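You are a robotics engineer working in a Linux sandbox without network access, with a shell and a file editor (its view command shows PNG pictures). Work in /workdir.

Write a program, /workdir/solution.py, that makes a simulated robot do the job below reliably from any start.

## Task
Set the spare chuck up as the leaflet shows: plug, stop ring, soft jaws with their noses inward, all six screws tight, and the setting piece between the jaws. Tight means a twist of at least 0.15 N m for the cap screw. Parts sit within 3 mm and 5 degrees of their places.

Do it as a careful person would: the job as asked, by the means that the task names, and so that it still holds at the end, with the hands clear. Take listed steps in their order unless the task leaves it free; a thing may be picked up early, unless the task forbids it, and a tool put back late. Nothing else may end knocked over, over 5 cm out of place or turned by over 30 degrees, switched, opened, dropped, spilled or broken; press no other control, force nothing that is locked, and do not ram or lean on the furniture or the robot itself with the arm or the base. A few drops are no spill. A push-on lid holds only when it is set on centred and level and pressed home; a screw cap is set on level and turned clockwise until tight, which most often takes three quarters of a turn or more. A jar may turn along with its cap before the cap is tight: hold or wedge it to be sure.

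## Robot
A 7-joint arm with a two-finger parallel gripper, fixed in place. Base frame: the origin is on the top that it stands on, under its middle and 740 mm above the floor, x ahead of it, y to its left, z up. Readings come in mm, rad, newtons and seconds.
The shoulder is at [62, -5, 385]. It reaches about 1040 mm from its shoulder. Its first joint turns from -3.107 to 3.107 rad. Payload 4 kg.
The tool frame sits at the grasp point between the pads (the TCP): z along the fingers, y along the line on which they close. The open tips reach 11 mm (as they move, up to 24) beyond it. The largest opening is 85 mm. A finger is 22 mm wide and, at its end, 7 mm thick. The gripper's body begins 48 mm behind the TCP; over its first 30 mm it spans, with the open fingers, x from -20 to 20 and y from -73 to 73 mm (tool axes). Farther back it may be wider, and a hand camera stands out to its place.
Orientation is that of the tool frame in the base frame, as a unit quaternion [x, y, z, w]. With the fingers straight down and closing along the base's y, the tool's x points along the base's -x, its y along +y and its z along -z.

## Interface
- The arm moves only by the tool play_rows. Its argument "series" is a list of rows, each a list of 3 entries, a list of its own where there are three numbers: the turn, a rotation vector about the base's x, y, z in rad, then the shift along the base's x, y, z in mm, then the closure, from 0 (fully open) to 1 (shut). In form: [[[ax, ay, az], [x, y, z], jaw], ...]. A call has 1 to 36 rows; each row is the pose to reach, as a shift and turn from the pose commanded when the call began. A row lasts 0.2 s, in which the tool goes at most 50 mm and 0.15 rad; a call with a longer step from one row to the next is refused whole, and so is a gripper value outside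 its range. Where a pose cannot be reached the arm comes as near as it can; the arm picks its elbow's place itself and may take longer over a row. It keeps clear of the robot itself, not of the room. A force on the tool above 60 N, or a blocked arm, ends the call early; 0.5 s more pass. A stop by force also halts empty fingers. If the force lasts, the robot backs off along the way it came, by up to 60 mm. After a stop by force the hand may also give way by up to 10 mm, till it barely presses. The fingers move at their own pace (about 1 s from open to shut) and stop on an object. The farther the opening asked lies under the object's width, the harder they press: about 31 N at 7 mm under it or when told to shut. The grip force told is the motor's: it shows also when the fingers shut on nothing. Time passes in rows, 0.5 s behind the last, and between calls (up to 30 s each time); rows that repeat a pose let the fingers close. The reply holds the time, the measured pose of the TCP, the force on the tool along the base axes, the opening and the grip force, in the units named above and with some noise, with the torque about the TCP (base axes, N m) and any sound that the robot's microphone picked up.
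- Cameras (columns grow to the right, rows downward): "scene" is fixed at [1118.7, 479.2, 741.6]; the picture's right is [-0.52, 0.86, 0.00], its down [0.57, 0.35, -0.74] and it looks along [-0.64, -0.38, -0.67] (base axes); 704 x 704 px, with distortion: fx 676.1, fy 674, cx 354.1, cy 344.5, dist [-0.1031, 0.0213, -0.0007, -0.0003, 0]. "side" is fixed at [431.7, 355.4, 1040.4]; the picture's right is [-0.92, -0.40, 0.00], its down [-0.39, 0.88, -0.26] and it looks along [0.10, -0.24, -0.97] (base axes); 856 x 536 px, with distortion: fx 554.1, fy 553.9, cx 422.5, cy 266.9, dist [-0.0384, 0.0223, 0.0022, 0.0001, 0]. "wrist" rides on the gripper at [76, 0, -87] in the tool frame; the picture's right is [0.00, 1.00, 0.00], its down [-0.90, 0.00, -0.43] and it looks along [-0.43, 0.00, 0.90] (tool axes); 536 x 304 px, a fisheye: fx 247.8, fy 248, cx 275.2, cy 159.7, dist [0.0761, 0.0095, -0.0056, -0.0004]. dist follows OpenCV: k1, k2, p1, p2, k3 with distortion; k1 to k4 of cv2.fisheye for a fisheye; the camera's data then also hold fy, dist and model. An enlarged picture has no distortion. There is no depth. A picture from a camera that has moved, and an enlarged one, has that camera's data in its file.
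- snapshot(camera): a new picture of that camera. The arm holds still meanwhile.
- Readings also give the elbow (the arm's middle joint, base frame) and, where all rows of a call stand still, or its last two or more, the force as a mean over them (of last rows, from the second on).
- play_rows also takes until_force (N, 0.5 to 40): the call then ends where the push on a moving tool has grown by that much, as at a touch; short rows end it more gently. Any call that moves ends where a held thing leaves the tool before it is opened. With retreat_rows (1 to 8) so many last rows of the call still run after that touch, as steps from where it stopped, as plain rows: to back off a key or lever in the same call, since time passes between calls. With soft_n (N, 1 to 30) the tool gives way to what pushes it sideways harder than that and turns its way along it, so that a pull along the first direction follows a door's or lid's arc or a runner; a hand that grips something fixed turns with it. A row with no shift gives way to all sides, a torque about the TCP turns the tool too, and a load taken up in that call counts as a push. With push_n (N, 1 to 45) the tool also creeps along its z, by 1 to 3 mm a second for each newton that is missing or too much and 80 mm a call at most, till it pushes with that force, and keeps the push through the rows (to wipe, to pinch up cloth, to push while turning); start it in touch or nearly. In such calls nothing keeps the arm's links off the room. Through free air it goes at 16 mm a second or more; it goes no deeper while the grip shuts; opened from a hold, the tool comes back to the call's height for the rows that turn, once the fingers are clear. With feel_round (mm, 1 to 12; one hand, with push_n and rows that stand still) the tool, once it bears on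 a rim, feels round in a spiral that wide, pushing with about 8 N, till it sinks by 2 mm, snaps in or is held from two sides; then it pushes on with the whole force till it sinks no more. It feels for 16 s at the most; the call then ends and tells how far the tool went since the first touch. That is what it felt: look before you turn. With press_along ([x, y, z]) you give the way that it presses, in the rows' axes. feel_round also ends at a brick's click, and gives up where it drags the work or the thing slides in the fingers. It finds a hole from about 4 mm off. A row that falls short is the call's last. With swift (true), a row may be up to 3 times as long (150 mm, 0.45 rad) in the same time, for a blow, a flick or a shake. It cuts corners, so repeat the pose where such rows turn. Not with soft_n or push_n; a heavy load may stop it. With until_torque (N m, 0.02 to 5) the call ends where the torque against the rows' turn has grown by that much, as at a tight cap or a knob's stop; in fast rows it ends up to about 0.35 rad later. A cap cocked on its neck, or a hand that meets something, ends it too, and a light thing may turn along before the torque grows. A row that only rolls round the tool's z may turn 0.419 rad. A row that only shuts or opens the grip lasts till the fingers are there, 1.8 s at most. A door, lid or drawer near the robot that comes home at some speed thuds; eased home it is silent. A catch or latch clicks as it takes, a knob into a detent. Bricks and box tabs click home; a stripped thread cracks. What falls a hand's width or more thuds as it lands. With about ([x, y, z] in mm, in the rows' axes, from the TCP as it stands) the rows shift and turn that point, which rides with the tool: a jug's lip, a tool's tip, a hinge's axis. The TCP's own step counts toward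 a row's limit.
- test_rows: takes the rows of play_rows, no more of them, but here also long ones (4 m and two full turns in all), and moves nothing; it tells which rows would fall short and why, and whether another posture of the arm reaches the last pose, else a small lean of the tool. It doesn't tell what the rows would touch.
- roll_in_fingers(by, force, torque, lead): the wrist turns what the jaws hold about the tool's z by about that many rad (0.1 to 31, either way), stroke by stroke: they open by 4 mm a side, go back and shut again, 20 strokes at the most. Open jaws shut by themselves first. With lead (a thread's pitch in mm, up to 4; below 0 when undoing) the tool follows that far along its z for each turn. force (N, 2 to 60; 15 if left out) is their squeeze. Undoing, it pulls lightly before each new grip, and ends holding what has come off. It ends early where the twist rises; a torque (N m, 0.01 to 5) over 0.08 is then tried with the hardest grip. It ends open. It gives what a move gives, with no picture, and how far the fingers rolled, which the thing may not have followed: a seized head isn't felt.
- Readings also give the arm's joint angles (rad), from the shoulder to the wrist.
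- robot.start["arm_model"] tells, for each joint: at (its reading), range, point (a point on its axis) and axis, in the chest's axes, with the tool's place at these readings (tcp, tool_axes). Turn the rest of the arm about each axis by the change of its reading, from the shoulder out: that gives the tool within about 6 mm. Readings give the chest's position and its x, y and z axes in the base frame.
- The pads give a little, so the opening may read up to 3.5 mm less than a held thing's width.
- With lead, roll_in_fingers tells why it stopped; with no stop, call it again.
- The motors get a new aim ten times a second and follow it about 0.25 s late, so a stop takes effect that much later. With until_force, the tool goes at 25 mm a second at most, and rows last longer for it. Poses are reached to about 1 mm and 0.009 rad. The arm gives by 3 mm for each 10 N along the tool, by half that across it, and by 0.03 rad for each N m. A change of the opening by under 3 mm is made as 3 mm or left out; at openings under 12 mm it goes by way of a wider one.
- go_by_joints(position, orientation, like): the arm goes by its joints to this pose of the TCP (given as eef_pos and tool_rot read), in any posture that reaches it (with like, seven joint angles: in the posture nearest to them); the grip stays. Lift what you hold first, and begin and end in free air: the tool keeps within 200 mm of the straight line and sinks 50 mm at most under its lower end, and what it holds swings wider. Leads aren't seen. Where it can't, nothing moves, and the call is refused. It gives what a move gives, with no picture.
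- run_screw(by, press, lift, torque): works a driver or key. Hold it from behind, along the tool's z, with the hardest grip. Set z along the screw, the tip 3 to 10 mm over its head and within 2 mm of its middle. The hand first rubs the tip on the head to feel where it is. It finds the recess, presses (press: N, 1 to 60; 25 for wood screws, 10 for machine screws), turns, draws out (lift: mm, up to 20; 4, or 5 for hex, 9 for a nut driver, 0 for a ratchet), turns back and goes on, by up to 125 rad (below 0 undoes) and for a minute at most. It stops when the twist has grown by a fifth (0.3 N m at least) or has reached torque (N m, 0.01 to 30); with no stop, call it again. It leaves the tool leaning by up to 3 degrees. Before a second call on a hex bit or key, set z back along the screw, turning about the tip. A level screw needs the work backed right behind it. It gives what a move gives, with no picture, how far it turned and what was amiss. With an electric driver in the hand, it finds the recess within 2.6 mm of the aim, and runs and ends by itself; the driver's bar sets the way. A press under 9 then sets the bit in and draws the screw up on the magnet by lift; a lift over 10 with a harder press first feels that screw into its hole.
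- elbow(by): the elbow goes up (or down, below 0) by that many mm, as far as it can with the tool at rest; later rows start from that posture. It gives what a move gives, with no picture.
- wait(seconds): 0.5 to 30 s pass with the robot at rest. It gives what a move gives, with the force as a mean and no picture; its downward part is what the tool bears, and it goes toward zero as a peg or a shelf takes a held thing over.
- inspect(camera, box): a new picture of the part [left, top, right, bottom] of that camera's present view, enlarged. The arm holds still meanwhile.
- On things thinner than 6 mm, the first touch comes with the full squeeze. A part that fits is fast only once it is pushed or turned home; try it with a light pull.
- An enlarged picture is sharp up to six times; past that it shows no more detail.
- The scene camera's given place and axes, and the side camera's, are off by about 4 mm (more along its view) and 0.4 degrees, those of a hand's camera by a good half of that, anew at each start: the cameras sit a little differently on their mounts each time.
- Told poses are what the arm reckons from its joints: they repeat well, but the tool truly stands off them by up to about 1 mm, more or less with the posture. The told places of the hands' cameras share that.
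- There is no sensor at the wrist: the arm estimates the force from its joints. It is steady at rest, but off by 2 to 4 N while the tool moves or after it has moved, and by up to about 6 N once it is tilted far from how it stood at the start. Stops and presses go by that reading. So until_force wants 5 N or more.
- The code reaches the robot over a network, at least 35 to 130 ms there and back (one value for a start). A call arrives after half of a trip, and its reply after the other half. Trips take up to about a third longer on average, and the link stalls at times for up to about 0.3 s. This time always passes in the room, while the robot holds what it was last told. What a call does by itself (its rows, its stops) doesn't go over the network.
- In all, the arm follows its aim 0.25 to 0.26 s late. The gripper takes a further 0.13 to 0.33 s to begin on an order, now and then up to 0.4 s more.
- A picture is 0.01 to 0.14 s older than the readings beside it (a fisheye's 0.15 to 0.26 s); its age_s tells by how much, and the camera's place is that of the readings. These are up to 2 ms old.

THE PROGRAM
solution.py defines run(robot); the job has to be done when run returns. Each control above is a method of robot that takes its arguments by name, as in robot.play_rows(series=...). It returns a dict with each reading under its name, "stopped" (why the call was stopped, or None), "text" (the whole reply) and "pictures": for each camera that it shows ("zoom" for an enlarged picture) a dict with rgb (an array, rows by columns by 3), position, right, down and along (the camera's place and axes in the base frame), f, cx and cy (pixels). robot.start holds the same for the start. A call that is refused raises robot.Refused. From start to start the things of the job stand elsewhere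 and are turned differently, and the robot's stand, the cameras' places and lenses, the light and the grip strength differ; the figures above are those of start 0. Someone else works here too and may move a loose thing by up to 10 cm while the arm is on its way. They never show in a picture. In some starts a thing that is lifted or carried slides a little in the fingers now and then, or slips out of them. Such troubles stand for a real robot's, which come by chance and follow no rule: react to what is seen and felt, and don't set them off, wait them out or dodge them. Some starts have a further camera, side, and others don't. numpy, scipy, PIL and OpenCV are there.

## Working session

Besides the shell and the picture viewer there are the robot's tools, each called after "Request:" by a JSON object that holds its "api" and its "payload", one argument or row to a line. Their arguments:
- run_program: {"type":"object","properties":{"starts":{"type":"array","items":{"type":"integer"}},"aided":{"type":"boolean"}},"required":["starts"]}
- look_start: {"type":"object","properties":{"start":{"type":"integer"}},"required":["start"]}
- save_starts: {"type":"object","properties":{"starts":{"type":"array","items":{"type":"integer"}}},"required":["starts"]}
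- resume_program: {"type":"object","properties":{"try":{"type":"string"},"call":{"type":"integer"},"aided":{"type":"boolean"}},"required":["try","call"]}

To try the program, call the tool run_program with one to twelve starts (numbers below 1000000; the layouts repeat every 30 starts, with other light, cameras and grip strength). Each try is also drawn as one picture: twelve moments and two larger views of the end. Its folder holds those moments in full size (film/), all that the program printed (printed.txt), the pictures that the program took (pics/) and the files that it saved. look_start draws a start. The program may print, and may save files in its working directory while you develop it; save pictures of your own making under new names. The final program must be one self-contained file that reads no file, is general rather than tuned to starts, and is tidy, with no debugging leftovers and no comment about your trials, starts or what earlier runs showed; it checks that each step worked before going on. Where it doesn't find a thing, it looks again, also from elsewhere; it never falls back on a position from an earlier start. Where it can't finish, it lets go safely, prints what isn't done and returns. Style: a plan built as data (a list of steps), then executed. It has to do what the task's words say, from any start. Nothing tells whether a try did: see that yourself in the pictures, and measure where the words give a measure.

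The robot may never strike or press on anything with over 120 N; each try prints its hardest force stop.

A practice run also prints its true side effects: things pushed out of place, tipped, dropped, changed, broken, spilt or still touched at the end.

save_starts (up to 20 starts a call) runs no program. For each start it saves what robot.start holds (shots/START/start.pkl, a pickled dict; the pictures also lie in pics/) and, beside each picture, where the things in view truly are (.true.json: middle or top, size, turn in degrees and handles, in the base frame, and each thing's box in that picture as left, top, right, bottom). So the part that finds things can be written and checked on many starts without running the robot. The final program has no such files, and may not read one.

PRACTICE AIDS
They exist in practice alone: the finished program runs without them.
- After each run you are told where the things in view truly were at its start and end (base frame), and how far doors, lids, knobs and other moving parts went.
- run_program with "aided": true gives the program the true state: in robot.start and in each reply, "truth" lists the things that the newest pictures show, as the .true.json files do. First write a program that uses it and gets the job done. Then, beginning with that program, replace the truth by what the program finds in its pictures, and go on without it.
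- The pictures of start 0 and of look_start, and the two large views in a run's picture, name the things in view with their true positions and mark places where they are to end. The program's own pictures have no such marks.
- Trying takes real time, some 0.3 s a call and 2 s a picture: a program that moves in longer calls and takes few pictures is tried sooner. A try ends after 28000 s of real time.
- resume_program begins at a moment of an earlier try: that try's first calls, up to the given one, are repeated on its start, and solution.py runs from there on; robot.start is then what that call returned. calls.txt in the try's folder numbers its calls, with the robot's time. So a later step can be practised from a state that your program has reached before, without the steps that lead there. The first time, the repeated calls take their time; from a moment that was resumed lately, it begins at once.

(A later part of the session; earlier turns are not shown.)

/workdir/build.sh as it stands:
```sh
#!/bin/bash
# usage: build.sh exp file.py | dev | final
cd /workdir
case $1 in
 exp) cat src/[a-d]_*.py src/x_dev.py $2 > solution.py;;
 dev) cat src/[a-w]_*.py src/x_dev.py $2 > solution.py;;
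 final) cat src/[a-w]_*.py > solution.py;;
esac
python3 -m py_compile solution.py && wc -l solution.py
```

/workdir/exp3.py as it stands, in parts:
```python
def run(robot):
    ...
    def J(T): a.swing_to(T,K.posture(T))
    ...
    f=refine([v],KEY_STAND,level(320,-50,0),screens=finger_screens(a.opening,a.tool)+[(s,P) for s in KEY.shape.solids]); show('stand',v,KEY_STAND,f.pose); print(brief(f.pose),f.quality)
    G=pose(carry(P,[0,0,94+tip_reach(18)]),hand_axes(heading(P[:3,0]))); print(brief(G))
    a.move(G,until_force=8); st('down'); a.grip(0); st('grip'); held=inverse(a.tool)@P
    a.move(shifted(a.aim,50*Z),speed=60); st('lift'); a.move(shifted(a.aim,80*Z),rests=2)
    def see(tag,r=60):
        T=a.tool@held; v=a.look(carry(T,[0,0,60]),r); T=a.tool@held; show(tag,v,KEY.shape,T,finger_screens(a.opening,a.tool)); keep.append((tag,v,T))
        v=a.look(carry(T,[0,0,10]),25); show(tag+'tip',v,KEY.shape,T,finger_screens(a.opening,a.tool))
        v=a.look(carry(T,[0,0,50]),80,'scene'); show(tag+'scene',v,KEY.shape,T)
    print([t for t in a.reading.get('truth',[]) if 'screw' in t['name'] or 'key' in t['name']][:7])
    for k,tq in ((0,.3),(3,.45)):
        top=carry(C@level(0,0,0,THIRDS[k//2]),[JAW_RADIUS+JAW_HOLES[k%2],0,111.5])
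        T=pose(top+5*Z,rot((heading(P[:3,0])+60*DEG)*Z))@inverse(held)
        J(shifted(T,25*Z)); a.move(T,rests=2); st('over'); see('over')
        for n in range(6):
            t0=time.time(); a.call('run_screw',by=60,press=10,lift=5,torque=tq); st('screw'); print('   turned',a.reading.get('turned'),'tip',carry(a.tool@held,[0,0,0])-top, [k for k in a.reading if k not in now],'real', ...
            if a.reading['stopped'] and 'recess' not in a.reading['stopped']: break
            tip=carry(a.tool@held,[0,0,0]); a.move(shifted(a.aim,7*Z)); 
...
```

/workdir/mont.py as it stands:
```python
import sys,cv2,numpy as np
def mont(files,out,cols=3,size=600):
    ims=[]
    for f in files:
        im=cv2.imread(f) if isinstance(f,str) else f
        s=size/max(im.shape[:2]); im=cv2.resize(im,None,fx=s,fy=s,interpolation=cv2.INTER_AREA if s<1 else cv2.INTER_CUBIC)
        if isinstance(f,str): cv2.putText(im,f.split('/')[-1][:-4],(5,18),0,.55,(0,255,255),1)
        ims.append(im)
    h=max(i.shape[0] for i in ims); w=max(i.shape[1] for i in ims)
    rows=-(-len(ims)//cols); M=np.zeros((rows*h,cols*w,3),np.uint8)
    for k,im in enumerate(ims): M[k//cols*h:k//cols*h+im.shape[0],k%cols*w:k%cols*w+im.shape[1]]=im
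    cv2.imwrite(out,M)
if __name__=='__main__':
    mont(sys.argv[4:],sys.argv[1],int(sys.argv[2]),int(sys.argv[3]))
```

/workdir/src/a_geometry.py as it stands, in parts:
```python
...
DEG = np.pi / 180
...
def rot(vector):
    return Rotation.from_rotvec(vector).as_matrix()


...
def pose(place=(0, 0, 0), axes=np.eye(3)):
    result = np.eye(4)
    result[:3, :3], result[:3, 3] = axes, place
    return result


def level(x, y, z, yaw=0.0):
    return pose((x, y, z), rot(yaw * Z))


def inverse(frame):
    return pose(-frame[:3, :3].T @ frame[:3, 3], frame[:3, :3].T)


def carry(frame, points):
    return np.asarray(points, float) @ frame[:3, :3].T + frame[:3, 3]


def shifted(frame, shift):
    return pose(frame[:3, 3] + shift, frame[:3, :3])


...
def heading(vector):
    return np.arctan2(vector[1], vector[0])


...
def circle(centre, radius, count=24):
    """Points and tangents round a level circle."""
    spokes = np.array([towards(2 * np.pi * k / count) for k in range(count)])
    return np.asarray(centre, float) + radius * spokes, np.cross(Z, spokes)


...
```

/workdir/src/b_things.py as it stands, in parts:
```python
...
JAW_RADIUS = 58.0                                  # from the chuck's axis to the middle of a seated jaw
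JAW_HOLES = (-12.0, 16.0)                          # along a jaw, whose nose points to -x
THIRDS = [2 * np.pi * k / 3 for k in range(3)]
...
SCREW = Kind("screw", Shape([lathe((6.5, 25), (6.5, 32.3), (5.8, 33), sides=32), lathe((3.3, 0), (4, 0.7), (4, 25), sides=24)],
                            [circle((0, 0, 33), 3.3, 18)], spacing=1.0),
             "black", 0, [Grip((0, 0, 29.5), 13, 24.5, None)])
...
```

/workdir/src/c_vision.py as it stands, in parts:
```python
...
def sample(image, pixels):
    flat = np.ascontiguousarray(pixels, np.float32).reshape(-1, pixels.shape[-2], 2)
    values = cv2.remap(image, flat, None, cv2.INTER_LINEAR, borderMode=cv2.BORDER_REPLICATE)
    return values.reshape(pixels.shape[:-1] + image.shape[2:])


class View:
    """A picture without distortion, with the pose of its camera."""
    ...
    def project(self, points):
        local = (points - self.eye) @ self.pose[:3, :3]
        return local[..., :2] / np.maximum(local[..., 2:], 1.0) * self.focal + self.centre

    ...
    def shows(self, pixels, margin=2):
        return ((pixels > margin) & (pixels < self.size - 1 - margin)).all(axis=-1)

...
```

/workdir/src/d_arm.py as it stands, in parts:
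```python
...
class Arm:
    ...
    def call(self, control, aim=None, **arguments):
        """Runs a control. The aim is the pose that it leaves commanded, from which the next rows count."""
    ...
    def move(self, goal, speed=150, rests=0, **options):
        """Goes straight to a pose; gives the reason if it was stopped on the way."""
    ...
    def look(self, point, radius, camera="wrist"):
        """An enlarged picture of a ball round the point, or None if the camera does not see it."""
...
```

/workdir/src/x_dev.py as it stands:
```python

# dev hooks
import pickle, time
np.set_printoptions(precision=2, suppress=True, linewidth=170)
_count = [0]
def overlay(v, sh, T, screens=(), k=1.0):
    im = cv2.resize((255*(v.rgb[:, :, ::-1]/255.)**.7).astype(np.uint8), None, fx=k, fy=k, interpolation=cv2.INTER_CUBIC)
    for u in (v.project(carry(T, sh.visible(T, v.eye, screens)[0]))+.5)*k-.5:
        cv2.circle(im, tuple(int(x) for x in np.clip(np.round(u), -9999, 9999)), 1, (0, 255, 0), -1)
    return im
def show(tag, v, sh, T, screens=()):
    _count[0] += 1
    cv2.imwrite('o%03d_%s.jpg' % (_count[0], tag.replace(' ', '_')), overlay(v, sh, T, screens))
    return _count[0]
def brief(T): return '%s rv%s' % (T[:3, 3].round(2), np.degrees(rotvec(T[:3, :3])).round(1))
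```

```bash
cd /workdir; python3 - <<'EOF'
s=open('exp3.py').read()
i=s.index("    print([t for t in a.reading")
s=s[:i]+'''    def truth(top):
        v=a.robot.snapshot(camera='scene'); print('   TRUE',[(t['centre'],t['yaw'],t['tilt']) for t in v.get('truth',[]) if ('screw' in t['name'] and np.hypot(*(np.array(t['centre'])-top)[:2])<5) or 'key' in t['name']])
    def lg(t,top):
        r=a.reading; print('%-8s t%.1f tip%s yaw%.0f lean%s F%s M%s w%.1f q%s el%s %s'%(t,r['time_s'],carry(a.tool@held,[0,0,0])-top,np.degrees(heading(-a.tool[:3,0])),np.degrees(a.tool[:2,2]).round(1),r['force'],r['moment'],r['grip_width'],np.round(r['joint angles'],1)[[2,6]],r['elbow'],(r['stopped'] or '')[:90]))
    def roll(by,step,rests=0,**o):
        n=int(np.ceil(abs(by)/step)); rows=[[[0,0,by*min(i/n,1)],[0,0,0],1.] for i in range(1,n+1+rests)]
        return a.call('play_rows',series=rows,**o)
    def over(top,yaw,h,off=(0,0,0)): return pose(top+h*Z+off,rot(yaw*Z))@inverse(held)
    for k,off in ((0,(0,0,0)),(3,(0,0,0)),(1,(1,0,0)),(2,(0,1.5,0))):
        top=carry(C@level(0,0,0,THIRDS[k//2]),[JAW_RADIUS+JAW_HOLES[k%2],0,111.3]); az=heading(top-K.shoulder)
        J(over(top,az+np.pi,25)); roll(160*DEG,.4); yaw=az-20*DEG
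        a.move(over(top,yaw,3,off),rests=1); lg('over',top)
        a.move(over(top,yaw,-6,off),until_force=6); lg('touch',top)
        for n in range(3): roll(-25*DEG,.1,push_n=7); lg('seek',top)
        truth(top); left=245
        for n in range(7):
            s=roll(-left*DEG,.4 if n<4 else .15,push_n=6,until_torque=.3); lg('stroke',top); truth(top)
            if s: break
            yaw=heading((a.tool@held)[:3,0]); z=carry(a.tool@held,[0,0,0])[2]-top[2]
            a.move(over(top,yaw,z+8)); a.call('play_rows',over(top,yaw+304*DEG,z+8),series=[[[0,0,304*DEG*i/13],[0,0,0],1.] for i in range(1,14)]); lg('back',top)
            a.move(over(top,yaw+304*DEG,z-2),until_force=6); lg('in',top); left=304
            if carry(a.tool@held,[0,0,0])[2]-top[2]>z+1.5: roll(-20*DEG,.1,push_n=7); lg('seek',top); left-=20
        a.move(shifted(a.aim,30*Z),rests=2); print()
'''
open('exp4.py','w').write(s)
EOF
./build.sh exp exp4.py
```

```text
640 solution.py
```

Request:
{"api": "resume_program", "payload": {
  "try": "runs/009_start0",
  "call": 222,
  "aided": true
}}

```text
start 0: the program ran to its end; ended at 610 s after 120 calls; force stops 0; side effects: jaw key is still touched; picture: runs/012_start0/film.png
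truly, at the start (base frame, mm): bore plug middle [823.0, 75.0, 15.0], turned 31.0 degrees; stop ring middle [865.0, -51.0, 8.0], turned -35.0 degrees; setting piece middle [207.0, 50.0, 20.0], turned -21.0 degrees; soft jaw middle [718.0, 111.0, 14.0], turned -165.0 degrees; soft jaw middle [754.0, 25.0, 14.0], turned 96.0 degrees; soft jaw middle [708.0, -164.0, 14.0], turned 11.0 degrees; cap screw middle [337.0, 133.0, 23.0], turned 0.0 degrees; cap screw middle [305.0, 133.0, 23.0], turned 0.0 degrees; cap screw middle [273.0, 133.0, 23.0], turned 0.0 degrees; cap screw middle [337.0, 97.0, 23.0], turned 0.0 degrees; cap screw middle [305.0, 97.0, 23.0], turned 0.0 degrees; cap screw middle [273.0, 97.0, 23.0], turned 0.0 degrees; t-handle hex key middle [320.0, -50.0, 64.0], turned 180.0 degrees
truly, at the end (base frame, mm): bore plug middle [520.0, -10.0, 69.0], turned 115.0 degrees; stop ring middle [520.0, -10.0, 78.0], turned 59.0 degrees; setting piece middle [207.0, 50.0, 20.0], turned -21.0 degrees; soft jaw middle [520.0, -68.0, 93.0], turned -90.0 degrees; soft jaw middle [570.0, 19.0, 93.0], turned 30.0 degrees; soft jaw middle [470.0, 19.0, 93.0], turned 150.0 degrees; cap screw middle [520.0, -56.0, 89.0], turned -159.0 degrees; cap screw middle [560.0, 13.0, 89.0], turned -157.0 degrees; cap screw middle [480.0, 13.0, 95.0], turned -1.0 degrees; cap screw middle [520.0, -84.0, 94.0], turned -27.0 degrees; cap screw middle [584.0, 27.0, 92.0], turned 6.0 degrees; cap screw middle [273.0, 97.0, 23.0], turned 0.0 degrees; t-handle hex key middle [560.0, 13.0, 189.0], turned -133.0 degrees; leaflet middle [410.0, -316.0, 133.0], turned -176.0 degrees
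 590.9] stopped in row 1: the force on the tool changed by as much as was asked; the commanded pos
stroke   t558.4 tip[ 0.21  0.16 -7.37] yaw21 lean[ 0.  -0.1] F[-3.3, -3.6, 4.5] M[0.2, 0.56, 0.15] w18.1 q[ 0.1 -2.7] el[310.0, 13.1, 722.9] 
   TRUE [([560.0, 13.0, 92.0], -123.0, 0), ([560.0, 13.0, 162.0], -159.0, 0)]
back     t564.5 tip[ 2.92  1.22 -2.06] yaw-35 lean[0.4 0.1] F[-0.2, -0.3, -0.7] M[0.28, 0.09, 0.03] w18.1 q[-1.4  1.7] el[360.1, -227.0, 573.0] 
in       t565.6 tip[ 3.07  1.22 -2.46] yaw-35 lean[ 0.5 -0. ] F[0.0, -0.2, 0.5] M[0.33, 0.18, -0.02] w18.1 q[-1.4  1.7] el[359.9, -227.1, 575.1] stopped in row 1: the force on the tool changed by as much as was asked; the commanded pos
seek     t567.0 tip[ 3.73 -0.38 -2.54] yaw-55 lean[ 0.7 -0.7] F[-0.2, -0.1, 5.8] M[-0.08, 0.12, -0.03] w18.1 q[-1.3  1.3] el[355.3, -216.0, 592.9] 
stroke   t576.2 tip[ 0.52  0.48 -4.67] yaw21 lean[-0.1 -0.2] F[-3.7, -1.2, 6.4] M[0.02, 0.56, 0.01] w18.1 q[ 0.  -2.8] el[310.2, 2.0, 723.0] 
   TRUE [([560.0, 13.0, 91.0], -37.0, 0), ([560.0, 13.0, 164.0], -158.0, 0)]
back     t582.3 tip[3.66 0.23 0.65] yaw-35 lean[0.8 0.1] F[-0.9, 0.1, -1.7] M[0.0, -0.05, 0.01] w18.1 q[-1.4  1.7] el[355.8, -227.0, 579.8] 
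in       t583.5 tip[ 3.69 -0.39 -3.35] yaw-34 lean[0.7 0. ] F[-1.1, 0.0, 0.4] M[0.02, 0.02, 0.04] w18.1 q[-1.4  1.7] el[357.1, -226.0, 578.0] stopped in row 1: the force on the tool changed by as much as was asked; the commanded pos
stroke   t592.4 tip[ 0.61  0.44 -9.35] yaw21 lean[0.1 0.6] F[-3.0, -1.0, 6.2] M[0.12, 0.53, -0.02] w18.1 q[ 0.  -2.8] el[312.0, 1.0, 722.0] 
   TRUE [([560.0, 13.0, 90.0], 57.0, 0), ([560.0, 12.0, 160.0], -159.0, 1)]
back     t598.5 tip[ 2.01  0.58 -4.36] yaw-35 lean[ 0.1 -0.3] F[-1.1, 0.3, -1.3] M[0.07, -0.14, 0.03] w18.1 q[-1.4  1.6] el[364.1, -229.0, 564.0] 
in       t599.5 tip[ 1.89  0.86 -4.56] yaw-35 lean[ 0.  -0.3] F[-0.8, 0.2, -0.7] M[0.1, -0.09, 0.01] w18.1 q[-1.4  1.6] el[364.0, -229.1, 565.0] stopped in row 1: the force on the tool changed by as much as was asked; the commanded pos
seek     t600.9 tip[ 2.26 -0.04 -4.66] yaw-55 lean[-0.  -0.5] F[-1.2, -1.7, 6.8] M[0.03, 0.16, 0.08] w18.1 q[-1.4  1.3] el[360.0, -220.7, 580.9] 
stroke   t608.6 tip[ 0.33  0.44 -9.96] yaw47 lean[-0.1 -0. ] F[-1.3, -0.9, 0.0] M[0.15, 0.03, 0.11] w18.1 q[-0.2 -2.5] el[314.1, -27.1, 718.9] stopped in row 32: the torque grew by the amount asked; the commanded pose is now the meas
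   TRUE [([560.0, 13.0, 89.0], -157.0, 0), ([560.0, 13.0, 159.0], -133.0, 0)]
```

```bash
cd /workdir; sed -n 7,75p runs/012_start0/printed.txt
```

```text
over     t324.7 tip[-1.5   0.32  2.99] yaw-27 lean[-0.4 -0.1] F[-0.9, -0.7, -0.7] M[0.29, -0.05, 0.01] w18.1 q[-1.3  1.9] el[294.8, -260.9, 617.0] 
touch    t325.6 tip[-0.09 -0.26 -4.6 ] yaw-27 lean[ 0.  -0.5] F[-0.4, -1.3, 2.4] M[0.27, -0.01, -0.02] w18.1 q[-1.3  1.9] el[297.1, -260.8, 614.8] 
seek     t327.2 tip[ 0.02 -0.12 -4.7 ] yaw-52 lean[-0.  -0.4] F[-1.1, -2.1, 7.3] M[0.2, -0.02, -0.05] w18.1 q[-1.2  1.6] el[291.9, -245.0, 637.0] 
seek     t328.8 tip[ 0.1  -0.26 -4.8 ] yaw-77 lean[-0.2 -0.3] F[-1.9, -1.6, 7.8] M[0.21, 0.05, 0.06] w18.1 q[-1.1  1.2] el[287.9, -226.1, 657.1] 
seek     t330.4 tip[ 0.08 -0.43 -4.9 ] yaw-102 lean[ 0.1 -0.3] F[-0.1, -1.8, 5.3] M[0.21, -0.1, 0.0] w18.1 q[-1.   0.8] el[283.0, -205.9, 676.1] 
   TRUE [([520.0, -56.0, 95.0], -75.0, 0), ([520.0, -56.0, 164.0], 78.0, 0)]
stroke   t337.5 tip[ 0.08  0.33 -5.61] yaw13 lean[ 0.1 -0.2] F[-1.5, -0.8, 6.4] M[0.03, -0.03, 0.04] w18.1 q[ 0.2 -2.6] el[288.2, 1.0, 738.9] 
   TRUE [([520.0, -56.0, 94.0], 41.0, 0), ([520.0, -56.0, 163.0], -167.0, 0)]
back     t343.5 tip[-0.59 -0.06  0.1 ] yaw-43 lean[-0.4  0.2] F[-0.7, -1.0, -1.2] M[0.21, 0.0, 0.03] w18.1 q[-1.4  1.6] el[300.1, -273.1, 596.9] 
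in       t344.7 tip[ 0.05  0.06 -5.71] yaw-43 lean[-0.2  0.1] F[-0.4, -0.3, 0.6] M[0.07, 0.0, 0.03] w18.1 q[-1.4  1.6] el[301.3, -272.9, 596.0] stopped in row 1: the force on the tool changed by as much as was asked; the commanded pos
stroke   t353.2 tip[-0.    0.51 -6.6 ] yaw13 lean[-0.1  0.2] F[-1.9, -0.1, 5.6] M[0.11, 0.0, 0.1] w18.1 q[ 0.1 -2.7] el[286.0, -23.1, 739.0] 
   TRUE [([520.0, -56.0, 93.0], 103.0, 0), ([520.0, -56.0, 162.0], -167.0, 0)]
back     t359.4 tip[-0.72 -0.63 -2.3 ] yaw-43 lean[-0.5 -0.3] F[-0.6, -0.9, -1.1] M[0.2, -0.2, -0.04] w18.1 q[-1.4  1.6] el[304.0, -276.1, 588.0] 
in       t360.7 tip[ 0.09  0.04 -6.81] yaw-43 lean[-0.2 -0.2] F[-0.8, -1.3, 0.1] M[0.3, -0.16, 0.04] w18.1 q[-1.4  1.6] el[304.8, -277.2, 587.1] stopped in row 1: the force on the tool changed by as much as was asked; the commanded pos
stroke   t369.3 tip[ 0.04  0.3  -7.81] yaw13 lean[ 0.  -0.2] F[-0.4, -0.8, 3.4] M[0.56, 0.16, -0.01] w18.1 q[ 0.  -2.8] el[285.9, -28.0, 738.9] 
   TRUE [([520.0, -56.0, 92.0], 165.0, 0), ([520.0, -56.0, 161.0], -167.0, 0)]
back     t375.3 tip[-0.61  0.01 -2.5 ] yaw-43 lean[-0.2  0.4] F[0.4, -0.2, -1.1] M[0.05, 0.01, -0.03] w18.1 q[-1.6  1.5] el[313.0, -297.0, 543.0] 
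in       t376.6 tip[-0.21 -0.39 -7.9 ] yaw-43 lean[-0.2  0.4] F[0.0, -0.9, -0.9] M[0.03, -0.13, -0.01] w18.1 q[-1.6  1.5] el[314.0, -297.1, 542.0] stopped in row 1: the force on the tool changed by as much as was asked; the commanded pos
stroke   t385.0 tip[-0.2   0.31 -9.  ] yaw13 lean[-0.1  0.2] F[-0.5, -0.5, 4.5] M[0.35, 0.29, -0.1] w18.1 q[-0.2 -2.9] el[283.0, -62.0, 736.0] 
   TRUE [([520.0, -56.0, 91.0], -136.0, 0), ([520.0, -56.0, 160.0], -167.0, 0)]
back     t391.2 tip[-0.79 -0.06 -3.6 ] yaw-43 lean[-0.4  0.2] F[0.2, -0.5, -0.6] M[0.23, 0.05, 0.0] w18.1 q[-1.4  1.6] el[304.0, -278.1, 585.0] 
in       t392.4 tip[ 0.11 -0.16 -9.  ] yaw-43 lean[-0.4  0.2] F[-0.1, -1.9, 0.3] M[0.3, -0.02, 0.06] w18.1 q[-1.4  1.6] el[305.9, -278.0, 584.0] stopped in row 1: the force on the tool changed by as much as was asked; the commanded pos
stroke   t400.9 tip[ 0.44  0.14 -9.8 ] yaw13 lean[-0.   0.2] F[-1.5, 0.6, 5.3] M[0.37, 0.21, -0.02] w18.1 q[ 0.  -2.8] el[286.9, -30.1, 738.0] 
   TRUE [([520.0, -56.0, 90.0], -75.0, 0), ([520.0, -56.0, 159.0], -167.0, 0)]
back     t407.0 tip[-0.93  0.61 -5.  ] yaw-43 lean[-0.6  0.3] F[0.4, -0.8, -1.7] M[0.15, 0.06, -0.04] w18.1 q[-1.6  1.5] el[317.1, -294.1, 542.1] 
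in       t408.2 tip[ 0.02 -0.18 -9.7 ] yaw-43 lean[-0.5  0.1] F[0.3, -0.1, -0.3] M[-0.07, -0.04, -0.01] w18.1 q[-1.6  1.5] el[317.1, -295.0, 540.1] stopped in row 1: the force on the tool changed by as much as was asked; the commanded pos
stroke   t411.6 tip[ -0.    -0.32 -10.  ] yaw-136 lean[-0.2  0.5] F[0.2, -0.8, -0.9] M[0.07, 0.1, -0.07] w18.1 q[-1.2  0.1] el[292.9, -252.1, 627.9] stopped in row 12: the torque grew by the amount asked; the commanded pose is now the meas
   TRUE [([520.0, -56.0, 89.0], -159.0, 0), ([520.0, -56.0, 159.0], 44.0, 0)]

over     t420.9 tip[-1.53  1.1   2.46] yaw-17 lean[-0.1  0. ] F[-0.8, -1.3, -0.5] M[0.35, 0.06, 0.01] w18.1 q[-1.2  2.1] el[364.0, -188.8, 606.1] 
touch    t421.9 tip[-1.23  1.    0.26] yaw-17 lean[-0.1  0. ] F[-0.8, -1.2, 0.1] M[0.27, 0.1, 0.06] w18.1 q[-1.2  2.1] el[364.9, -189.1, 605.0] stopped in row 1: the force on the tool changed by as much as was asked; the commanded pos
seek     t423.5 tip[-0.39  1.3   0.06] yaw-42 lean[-0.1  0.1] F[-1.3, -1.0, 7.3] M[0.21, 0.26, -0.01] w18.1 q[-1.1  1.7] el[359.1, -177.0, 622.8] 
seek     t425.1 tip[0.24 1.18 0.06] yaw-67 lean[0.1 0.1] F[0.5, 0.6, 4.4] M[0.21, -0.09, 0.13] w18.1 q[-1.   1.3] el[352.8, -161.8, 640.1] 
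seek     t426.7 tip[ 0.84  0.98 -0.04] yaw-92 lean[0.3 0.2] F[-1.1, -1.2, 6.6] M[0.27, 0.08, 0.02] w18.1 q[-0.9  0.9] el[347.1, -144.9, 656.1] 
   TRUE [([584.0, 27.0, 95.0], -69.0, 0), ([584.0, 27.0, 169.0], 88.0, 2)]
stroke   t433.8 tip[-0.68  0.56 -0.84] yaw23 lean[-0.1 -0.2] F[-1.5, -1.1, 4.2] M[0.14, 0.12, 0.06] w18.1 q[ 0.3 -2.6] el[322.3, 48.0, 711.0] 
   TRUE [([584.0, 27.0, 94.0], 50.0, 0), ([585.0, 28.0, 168.0], -157.0, 2)]
back     t440.0 tip[-0.51 -0.31  3.36] yaw-33 lean[-0.3  0.2] F[0.6, -0.2, -0.8] M[0.06, 0.23, -0.06] w18.1 q[-1.2  1.8] el[360.2, -182.9, 615.9] 
in       t441.2 tip[-0.9  -0.47 -0.54] yaw-34 lean[-0.4  0.1] F[0.3, -1.5, 0.5] M[0.25, 0.2, -0.07] w18.1 q[-1.2  1.8] el[362.2, -181.9, 615.0] stopped in row 1: the force on the tool changed by as much as was asked; the commanded pos
stroke   t453.0 tip[-0.24  0.67 -1.64] yaw23 lean[0. 0.] F[-1.0, -0.4, 3.7] M[0.37, 0.02, -0.01] w18.1 q[ 0.3 -2.6] el[322.9, 47.1, 709.9] 
   TRUE [([584.0, 27.0, 93.0], 122.0, 0), ([585.0, 27.0, 167.0], -157.0, 2)]
back     t459.1 tip[ 0.39 -0.81  2.86] yaw-33 lean[-0.3  0.2] F[0.9, -0.8, -0.8] M[0.23, 0.09, -0.07] w18.1 q[-1.2  1.8] el[361.9, -184.1, 614.1] 
in       t460.4 tip[ 0.2  -0.37 -1.44] yaw-34 lean[-0.4  0.1] F[1.0, -1.3, -0.2] M[0.29, 0.08, -0.13] w18.1 q[-1.2  1.8] el[363.1, -182.9, 611.9] stopped in row 1: the force on the tool changed by as much as was asked; the commanded pos
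stroke   t466.3 tip[ 0.43 -1.9  -2.24] yaw-156 lean[-0.   0.2] F[0.3, -0.9, 0.0] M[0.25, -0.12, 0.07] w18.1 q[-0.7 -0. ] el[337.0, -100.1, 685.9] stopped in row 6: the torque grew by the amount asked; the commanded pose is now the measu
   TRUE [([584.0, 27.0, 92.0], 6.0, 0), ([583.0, 25.0, 167.0], 24.0, 2)]

over     t474.1 tip[0.65 0.91 2.49] yaw-30 lean[-0.2  0.1] F[-0.2, -1.2, -0.6] M[0.38, -0.13, 0.01] w18.1 q[-1.3  2. ] el[282.0, -274.1, 614.0] 
touch    t475.1 tip[1.05 0.31 0.39] yaw-30 lean[-0.2  0.1] F[-0.5, -1.0, -0.1] M[0.21, 0.0, 0.0] w18.1 q[-1.3  2. ] el[282.2, -274.9, 614.1] stopped in row 1: the force on the tool changed by as much as was asked; the commanded pos
seek     t476.8 tip[1.4  0.98 0.19] yaw-55 lean[-0.1 -0.1] F[-1.0, -0.3, 7.2] M[0.15, -0.22, 0.04] w18.1 q[-1.2  1.6] el[278.0, -257.0, 636.8] 
seek     t478.3 tip[ 1.61  0.39 -0.21] yaw-80 lean[-0.2  0.1] F[0.6, -1.2, 8.0] M[0.19, 0.14, -0.09] w18.1 q[-1.1  1.2] el[274.9, -239.0, 656.0] 
seek     t479.9 tip[ 2.   -0.33  0.1 ] yaw-105 lean[ 0.3 -0. ] F[0.9, -2.7, 5.7] M[0.06, 0.15, 0.03] w18.1 q[-1.   0.8] el[271.0, -218.9, 676.1] 
   TRUE [([520.0, -84.0, 95.0], -71.0, 0), ([521.0, -85.0, 169.0], 75.0, 2)]
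stroke   t487.0 tip[ 1.15  0.3  -0.51] yaw10 lean[-0.1 -0.5] F[-2.0, -2.2, 5.0] M[0.45, -0.04, 0.06] w18.1 q[ 0.2 -2.7] el[288.9, -11.0, 738.2] 
   TRUE [([520.0, -84.0, 94.0], 55.0, 0), ([522.0, -84.0, 168.0], -170.0, 2)]
back     t493.0 tip[-0.    0.83  3.4 ] yaw-46 lean[-0.1  0.7] F[-0.2, -1.7, -0.7] M[0.29, -0.01, -0.02] w18.1 q[-1.3  1.7] el[278.9, -278.0, 612.0] 
in       t494.2 tip[ 0.23  0.1  -0.5 ] yaw-46 lean[-0.1  0.4] F[-0.5, -2.5, 0.0] M[0.34, 0.01, -0.13] w18.1 q[-1.3  1.7] el[281.0, -277.8, 612.0] stopped in row 1: the force on the tool changed by as much as was asked; the commanded pos
stroke   t498.3 tip[ 0.31 -0.8  -0.7 ] yaw-130 lean[0.3 0.1] F[-1.5, -0.9, 0.4] M[0.34, -0.01, 0.18] w18.1 q[-1.   0.4] el[268.0, -212.0, 682.0] stopped in row 5: the torque grew by the amount asked; the commanded pose is now the measu
   TRUE [([520.0, -84.0, 94.0], -27.0, 0), ([519.0, -85.0, 168.0], 50.0, 2)]

over     t507.2 tip[-0.1   1.51  3.03] yaw-19 lean[ 0.1 -0.1] F[-0.5, -0.2, -0.8] M[0.18, 0.01, 0.11] w18.1 q[-1.3  2. ] el[350.1, -211.0, 605.8] 
touch    t508.3 tip[0.4  1.51 0.63] yaw-19 lean[ 0.1 -0.1] F[-0.3, -0.2, 0.5] M[0.22, 0.09, 0.08] w18.1 q[-1.3  2. ] el[349.9, -211.1, 605.1] stopped in row 1: the force on the tool changed by as much as was asked; the commanded pos
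seek     t509.9 tip[1.11 1.2  0.54] yaw-43 lean[ 0.1 -0.3] F[-0.9, -0.8, 7.1] M[0.12, -0.04, -0.11] w18.1 q[-1.2  1.6] el[344.2, -197.0, 625.3] 
seek     t511.5 tip[1.85 0.6  0.34] yaw-68 lean[ 0.2 -0.3] F[-1.1, -0.7, 5.2] M[0.15, 0.05, -0.13] w18.1 q[-1.1  1.2] el[338.0, -181.1, 644.0] 
seek     t513.1 tip[ 2.09 -0.03  0.25] yaw-93 lean[ 0.5 -0.6] F[-0.6, -1.3, 6.0] M[-0.03, -0.02, -0.09] w18.1 q[-1.   0.8] el[330.9, -162.0, 663.1] 
   TRUE [([560.0, 13.0, 95.0], -71.0, 0), ([561.0, 13.0, 169.0], 87.0, 3)]
stroke   t522.6 tip[-2.12 -0.26 -5.56] yaw22 lean[-0.5 -0.6] F[-2.6, -2.0, 5.9] M[-0.19, 0.38, -0.1] w18.1 q[ 0.2 -2.7] el[309.9, 35.9, 721.0] 
   TRUE [([560.0, 13.0, 94.0], 57.0, 0), ([559.0, 13.0, 164.0], -158.0, 1)]
back     t528.6 tip[ 3.28  2.2  -0.55] yaw-35 lean[0.6 0.3] F[0.2, -0.5, -0.8] M[0.27, 0.12, -0.11] w18.1 q[-1.4  1.7] el[359.9, -229.3, 572.1] 
in       t529.7 tip[ 2.91  1.67 -0.55] yaw-35 lean[0.5 0.2] F[0.0, -0.3, -0.5] M[0.23, 0.14, -0.01] w18.1 q[-1.4  1.7] el[359.1, -229.0, 573.0] stopped in row 1: the force on the tool changed by as much as was asked; the commanded pos
```

```bash
cd /workdir
python3 - <<'EOF'
s=open('exp4.py').read()
i=s.index("    for k,off in (")
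s=s[:i]+'''    def syaw(top):
        v=a.robot.snapshot(camera='scene'); T=v['truth']
        return [t['yaw'] for t in T if 'screw' in t['name'] and np.hypot(*(np.array(t['centre'])-top)[:2])<5][0],[t['tilt'] for t in T if 'key' in t['name']]
    for k in (3,1):
        top=carry(C@level(0,0,0,THIRDS[k//2]),[JAW_RADIUS+JAW_HOLES[k%2],0,111.3]); az=heading(top-K.shoulder)
        J(over(top,270*DEG,25)); v=a.look(top,12); show('hex',v,SCREW.shape,pose(top-33*Z)); keep.append((v,top))
        cases=[(0,0,0),(10,0,0),(-15,0,0),(20,0,0),(-25,0,0),(30,0,0),(0,.7,0),(0,0,.7),(0,-1.1,0),(0,0,-1.1),(0,1.5,0),(0,0,1.5),(0,-2,0),(10,.7,0),(-10,0,.7),(15,-1,0),(-15,0,-1)]
        for ph,dx,dy in cases:
            sy,kt=syaw(top); yaw=(270+(sy+30-270+30)%60-30+ph)*DEG
            want=top+(dx,dy,0); a.move(over(want,yaw,2),rests=1); errs=[]
            for n in range(4):
                e=(carry(a.tool@held,[0,0,0])-want)*(1,1,0); errs.append(round(np.linalg.norm(e),1))
                if np.linalg.norm(e)<.3 or n==3: break
                a.move(shifted(a.aim,-e),rests=1)
            a.move(shifted(a.aim,-5*Z),speed=12,rests=1); e2=carry(a.tool@held,[0,0,0])-top; F=a.reading['force']
            a.move(shifted(a.aim,6*Z)); print('ph%d off %.1f %.1f'%(ph,dx,dy),errs,'-> tip',e2,'F',F,'screw yaw',sy,'key tilt',kt)
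        a.move(shifted(a.aim,30*Z),rests=2); print()
    pickle.dump([(v.rgb,v.pose,v.focal,v.centre,t) for v,t in [k for k in keep if len(k)==2]],open('hex.pkl','wb'))
'''
open('exp5.py','w').write(s)
EOF
./build.sh exp exp5.py
```

```text
643 solution.py
```

Request:
{"api": "resume_program", "payload": {
  "try": "runs/009_start0",
  "call": 222,
  "aided": true
}}

```text
start 0: the program ran to its end; ended at 536 s after 225 calls; force stops 0; side effects: jaw key is still touched; picture: runs/013_start0/film.png
truly, at the start (base frame, mm): bore plug middle [823.0, 75.0, 15.0], turned 31.0 degrees; stop ring middle [865.0, -51.0, 8.0], turned -35.0 degrees; setting piece middle [207.0, 50.0, 20.0], turned -21.0 degrees; soft jaw middle [718.0, 111.0, 14.0], turned -165.0 degrees; soft jaw middle [754.0, 25.0, 14.0], turned 96.0 degrees; soft jaw middle [708.0, -164.0, 14.0], turned 11.0 degrees; cap screw middle [337.0, 133.0, 23.0], turned 0.0 degrees; cap screw middle [305.0, 133.0, 23.0], turned 0.0 degrees; cap screw middle [273.0, 133.0, 23.0], turned 0.0 degrees; cap screw middle [337.0, 97.0, 23.0], turned 0.0 degrees; cap screw middle [305.0, 97.0, 23.0], turned 0.0 degrees; cap screw middle [273.0, 97.0, 23.0], turned 0.0 degrees; t-handle hex key middle [320.0, -50.0, 64.0], turned 180.0 degrees
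truly, at the end (base frame, mm): bore plug middle [520.0, -10.0, 69.0], turned 115.0 degrees; stop ring middle [520.0, -10.0, 78.0], turned 59.0 degrees; setting piece middle [207.0, 50.0, 20.0], turned -21.0 degrees; soft jaw middle [520.0, -68.0, 93.0], turned -90.0 degrees; soft jaw middle [570.0, 19.0, 93.0], turned 30.0 degrees; soft jaw middle [470.0, 19.0, 93.0], turned 150.0 degrees; cap screw middle [520.0, -56.0, 95.0], turned 0.0 degrees; cap screw middle [560.0, 13.0, 95.0], turned 0.0 degrees; cap screw middle [480.0, 13.0, 95.0], turned -1.0 degrees; cap screw middle [520.0, -84.0, 95.0], turned 0.0 degrees; cap screw middle [584.0, 27.0, 95.0], turned 3.0 degrees; cap screw middle [273.0, 97.0, 23.0], turned 0.0 degrees; t-handle hex key middle [520.0, -85.0, 202.0], turned 75.0 degrees; leaflet middle [410.0, -316.0, 133.0], turned -176.0 degrees
3.0 key tilt [0]

ph0 off 0.0 0.0 [np.float64(0.7), np.float64(0.3), np.float64(0.3), np.float64(0.3)] -> tip [ 0.3  -0.15 -3.41] F [0.5, -0.4, -0.2] screw yaw 0.0 key tilt [0]
ph10 off 0.0 0.0 [np.float64(0.2)] -> tip [-0.16 -0.16 -1.11] F [-0.6, -1.0, 2.7] screw yaw 0.0 key tilt [0]
ph-15 off 0.0 0.0 [np.float64(0.6), np.float64(1.0), np.float64(0.6), np.float64(0.5)] -> tip [-0.23 -0.26 -1.01] F [-0.7, -0.4, 4.1] screw yaw 0.0 key tilt [0]
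ph20 off 0.0 0.0 [np.float64(0.4), np.float64(0.3), np.float64(0.8), np.float64(0.6)] -> tip [ 0.02 -0.48 -0.9 ] F [-1.3, -1.9, 2.6] screw yaw 0.0 key tilt [0]
ph-25 off 0.0 0.0 [np.float64(0.3), np.float64(0.2)] -> tip [-0.16  0.05 -1.11] F [-1.3, -1.6, 4.2] screw yaw 0.0 key tilt [0]
ph30 off 0.0 0.0 [np.float64(0.4), np.float64(0.4), np.float64(1.0), np.float64(0.5)] -> tip [-0.11 -0.37 -1.  ] F [-1.3, -0.7, 2.9] screw yaw 0.0 key tilt [0]
ph0 off 0.7 0.0 [np.float64(0.4), np.float64(0.4), np.float64(0.7), np.float64(0.6)] -> tip [ 0.2  -0.35 -3.6 ] F [-0.3, -0.6, -0.7] screw yaw 0.0 key tilt [0]
ph0 off 0.0 0.7 [np.float64(0.3)] -> tip [-0.27  0.01 -3.2 ] F [0.8, -2.8, -1.0] screw yaw 0.0 key tilt [0]
ph0 off -1.1 0.0 [np.float64(0.3), np.float64(0.3)] -> tip [-0.34 -0.25 -3.01] F [1.2, -1.0, -1.4] screw yaw 0.0 key tilt [0]
ph0 off 0.0 -1.1 [np.float64(1.0), np.float64(0.8), np.float64(0.3), np.float64(0.3)] -> tip [-0.17 -0.22 -3.21] F [-0.3, -0.7, -1.6] screw yaw 0.0 key tilt [0]
ph0 off 1.5 0.0 [np.float64(0.6), np.float64(0.9), np.float64(0.7), np.float64(0.3)] -> tip [ 2.2  -0.32  0.2 ] F [-0.8, -0.7, 5.1] screw yaw 0.0 key tilt [0]
ph0 off 0.0 1.5 [np.float64(0.6), np.float64(0.8), np.float64(0.5), np.float64(0.6)] -> tip [0.97 1.21 0.09] F [-0.4, -0.4, 5.0] screw yaw 0.0 key tilt [0]
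ph0 off -2.0 0.0 [np.float64(0.9), np.float64(0.6), np.float64(1.4), np.float64(0.8)] -> tip [-1.9   0.58  0.2 ] F [-2.1, -0.2, 6.0] screw yaw 0.0 key tilt [0]
ph10 off 0.7 0.0 [np.float64(0.6), np.float64(0.7), np.float64(0.6), np.float64(0.6)] -> tip [-0.34 -0.16 -1.1 ] F [-1.2, -0.1, 2.7] screw yaw 0.0 key tilt [0]
ph-10 off 0.0 0.7 [np.float64(0.7), np.float64(0.2)] -> tip [-0.28  0.05 -1.1 ] F [-1.8, -0.9, 1.8] screw yaw 0.0 key tilt [0]
ph15 off -1.0 0.0 [np.float64(0.3), np.float64(0.3)] -> tip [-0.17 -0.16 -1.3 ] F [0.2, -1.1, 2.3] screw yaw 0.0 key tilt [0]
ph-15 off 0.0 -1.0 [np.float64(0.7), np.float64(1.0), np.float64(0.6), np.float64(0.9)] -> tip [ 0.19 -1.7   0.3 ] F [-1.7, -1.1, 5.4] screw yaw 0.0 key tilt [0]
```

```bash
cd /workdir; sed -n 7,14p runs/013_start0/printed.txt
```

```text
ph0 off 0.0 0.0 [np.float64(0.6), np.float64(0.9), np.float64(0.7), np.float64(0.8)] -> tip [-0.25  0.22 -3.54] F [-0.4, -0.3, -0.2] screw yaw 3.0 key tilt [0]
ph10 off 0.0 0.0 [np.float64(0.5), np.float64(0.7), np.float64(0.4), np.float64(0.4)] -> tip [-0.27 -0.03 -0.84] F [-1.7, -1.0, 4.1] screw yaw 3.0 key tilt [0]
ph-15 off 0.0 0.0 [np.float64(0.4), np.float64(0.3)] -> tip [-0.18  0.09 -1.14] F [-1.9, -0.7, 3.4] screw yaw 3.0 key tilt [0]
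ph20 off 0.0 0.0 [np.float64(0.1)] -> tip [-0.27 -0.03 -0.94] F [-1.2, -1.4, 3.6] screw yaw 3.0 key tilt [0]
ph-25 off 0.0 0.0 [np.float64(1.0), np.float64(0.4), np.float64(0.4), np.float64(0.8)] -> tip [-0.41  0.09 -1.14] F [-1.1, -0.5, 3.5] screw yaw 3.0 key tilt [0]
ph30 off 0.0 0.0 [np.float64(0.2)] -> tip [-0.37 -0.16 -0.94] F [-1.5, -1.1, 2.8] screw yaw 3.0 key tilt [0]
ph0 off 0.7 0.0 [np.float64(0.7), np.float64(0.3), np.float64(0.2)] -> tip [-0.24  0.12 -3.94] F [0.0, -1.0, -0.8] screw yaw 3.0 key tilt [0]
ph0 off 0.0 0.7 [np.float64(0.6), np.float64(0.4), np.float64(0.4), np.float64(0.7)] -> tip [-0.24  0.22 -3.14] F [-1.2, -1.1, -1.4] screw yaw 3.0 key tilt [0]
```

```bash
cd /workdir
cat > lib.py <<'EOF'
import pickle,glob,json,sys
exec(''.join(open(f).read() for f in sorted(glob.glob('/workdir/src/[a-w]_*.py'))+['/workdir/src/x_dev.py']))
from mont import mont
STARTS=list(range(18))+[48]+list(range(19,30))
def load(s):
    st=pickle.load(open(f'/workdir/shots/{s}/start.pkl','rb')); T={}
    for f in glob.glob(f'/workdir/shots/{s}/pics/*.true.json'):
        for t in json.load(open(f))['things']: T[(t['name'],tuple(t['centre']))]=t
    return st,list(T.values())
EOF
cat > tmp/m.py <<'EOF'
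exec(open('/workdir/lib.py').read())
rows={}
for s in STARTS:
    st,T=load(s)
    for cam in ('scene','side'):
        v=View(st['pictures'][cam]); L=np.log(v.rgb.astype(np.float32)+4)
        pts=np.array([t['centre'] for t in T if t['name'] in('soft jaw','stop ring','bore plug')])*(1,1,0)
        ring=np.vstack([circle(p,55,30)[0] for p in pts]); px=v.project(ring); px=px[v.shows(px)]
        if not len(px): continue
        tab=np.median(sample(L,px[None])[0],axis=0)
        rows.setdefault('table '+cam,[]).append(np.exp(tab)-4)
        for t in T:
            c=np.array(t['centre']); 
            if 'screw' in t['name'] or 'leaf' in t['name'] or 'carton' in t['name']: continue
            top=np.array([c[0],c[1],t['foot_top_z'][1]-2]); r={'stop ring':17,'bore plug':3,'t-handle hex key':2}.get(t['name'],10)
            px=v.project(circle(top,r,12)[0])
            if not v.shows(px).all(): continue
            d=np.median(sample(L,px[None])[0],axis=0)-tab
            rows.setdefault(t['name']+' '+cam,[]).append([d[0]-d[1],d[2]-d[1],d.max()])
            if 'key' in t['name']:
                px=v.project(circle(c*(1,1,0)+30*Z,14,12)[0]); d=np.median(sample(L,px[None])[0],axis=0)-tab
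                rows.setdefault('stand '+cam,[]).append([d[0]-d[1],d[2]-d[1],d.max()])
for k in sorted(rows): print(k,len(rows[k]),*np.percentile(rows[k],[0,15,50,85,100],axis=0).T.round(2))
ims=[]
for s in STARTS[:20]:
    st,T=load(s); f=f'tmp/s{s}.png'; cv2.imwrite(f,st['pictures']['scene']['rgb'][:,:,::-1]); ims.append(f)
mont(ims,'tmp/a.png',5,380)
print(set(t['name'] for s in STARTS for t in load(s)[1]))
EOF
PYTHONPATH=/workdir python3 tmp/m.py
```

```text
Traceback (most recent call last):
  File "/workdir/tmp/m.py", line 1, in <module>
    exec(open('/workdir/lib.py').read())
    ~~~~^^^^^^^^^^^^^^^^^^^^^^^^^^^^^^^^
  File "<string>", line 2, in <module>
  File "<string>", line 8, in <module>
ModuleNotFoundError: No module named 'cv2'
```

View /workdir/tmp/a.png

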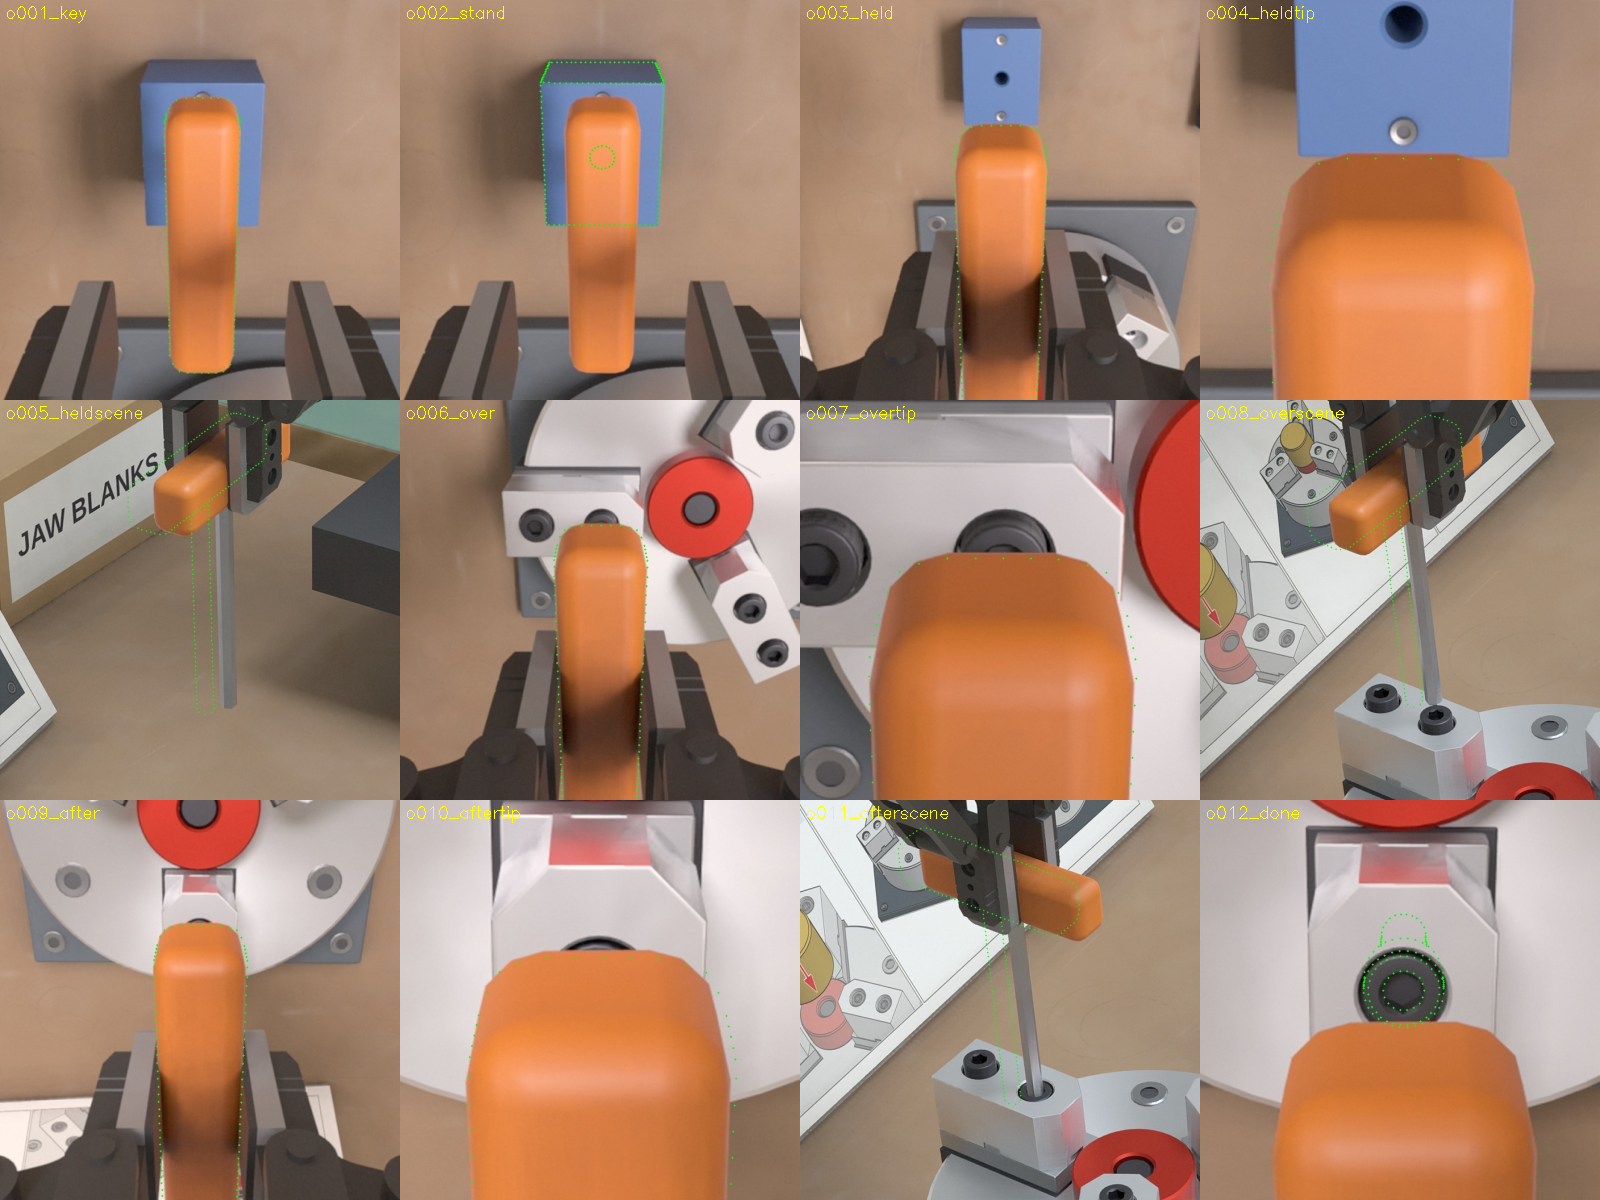

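```bash
cd /workdir; sed -i '1a sys.path.insert(0,"/workdir")' lib.py; python3 tmp/m.py
```

```text
bore plug scene 30 [-0.26 -0.24 -0.22 -0.19  0.  ] [-0.01  0.25  0.29  0.33  0.34] [-1.02 -0.68 -0.56 -0.33  0.03]
bore plug side 30 [-0.27 -0.25 -0.24 -0.23 -0.2 ] [0.25 0.28 0.29 0.31 0.33] [-0.71 -0.64 -0.51 -0.38 -0.27]
setting piece scene 30 [-0.26 -0.05 -0.04  0.06  0.45] [-0.61 -0.57 -0.52 -0.46  0.31] [-0.31 -0.    0.19  0.35  0.53]
setting piece side 30 [-0.05 -0.05 -0.04 -0.02 -0.01] [-0.59 -0.58 -0.55 -0.52 -0.51] [0.03 0.17 0.28 0.42 0.48]
soft jaw scene 90 [-0.25 -0.24 -0.24 -0.22 -0.15] [0.2  0.24 0.25 0.27 0.29] [0.26 0.58 0.72 0.85 1.09]
soft jaw side 90 [-0.37 -0.24 -0.24 -0.23 -0.19] [0.21 0.24 0.26 0.27 0.29] [0.51 0.69 0.76 0.95 1.25]
stand scene 27 [-0.72 -0.69 -0.66 -0.6  -0.51] [0.67 0.71 0.74 0.77 0.8 ] [0.27 0.44 0.56 0.61 0.69]
stand side 27 [-0.65 -0.64 -0.61 -0.38  0.33] [0.03 0.42 0.71 0.75 0.77] [0.34 0.48 0.59 0.64 1.21]
stop ring scene 30 [0.49 1.18 1.3  1.4  1.5 ] [-0.19 -0.13 -0.08 -0.03  0.1 ] [-0.26 -0.11  0.03  0.11  0.16]
stop ring side 30 [1.25 1.33 1.38 1.42 1.51] [-0.24 -0.17 -0.11 -0.09 -0.05] [-0.06 -0.    0.05  0.13  0.19]
t-handle hex key scene 27 [0.03 0.35 0.42 0.45 0.47] [-0.61 -0.56 -0.46 -0.35 -0.03] [-0.25  0.38  0.51  0.57  0.61]
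t-handle hex key side 27 [-0.25  0.38  0.42  0.46  0.48] [-0.55 -0.5  -0.46 -0.35  0.28] [0.33 0.46 0.54 0.6  1.19]
table scene 30 [ 81.51 104.65 115.07 128.58 149.07] [ 62.19  81.45  89.56  98.15 115.53] [45.61 60.17 67.52 75.84 88.12]
table side 30 [ 84.15 108.04 117.73 136.72 147.01] [ 63.98  82.91  90.76 103.26 115.59] [46.   60.54 68.69 78.78 89.27]
{'t-handle hex key', 'setting piece', 'leaflet', 'jaw blank carton', 'bore plug', 'cap screw', 'stop ring', 'soft jaw'}
```

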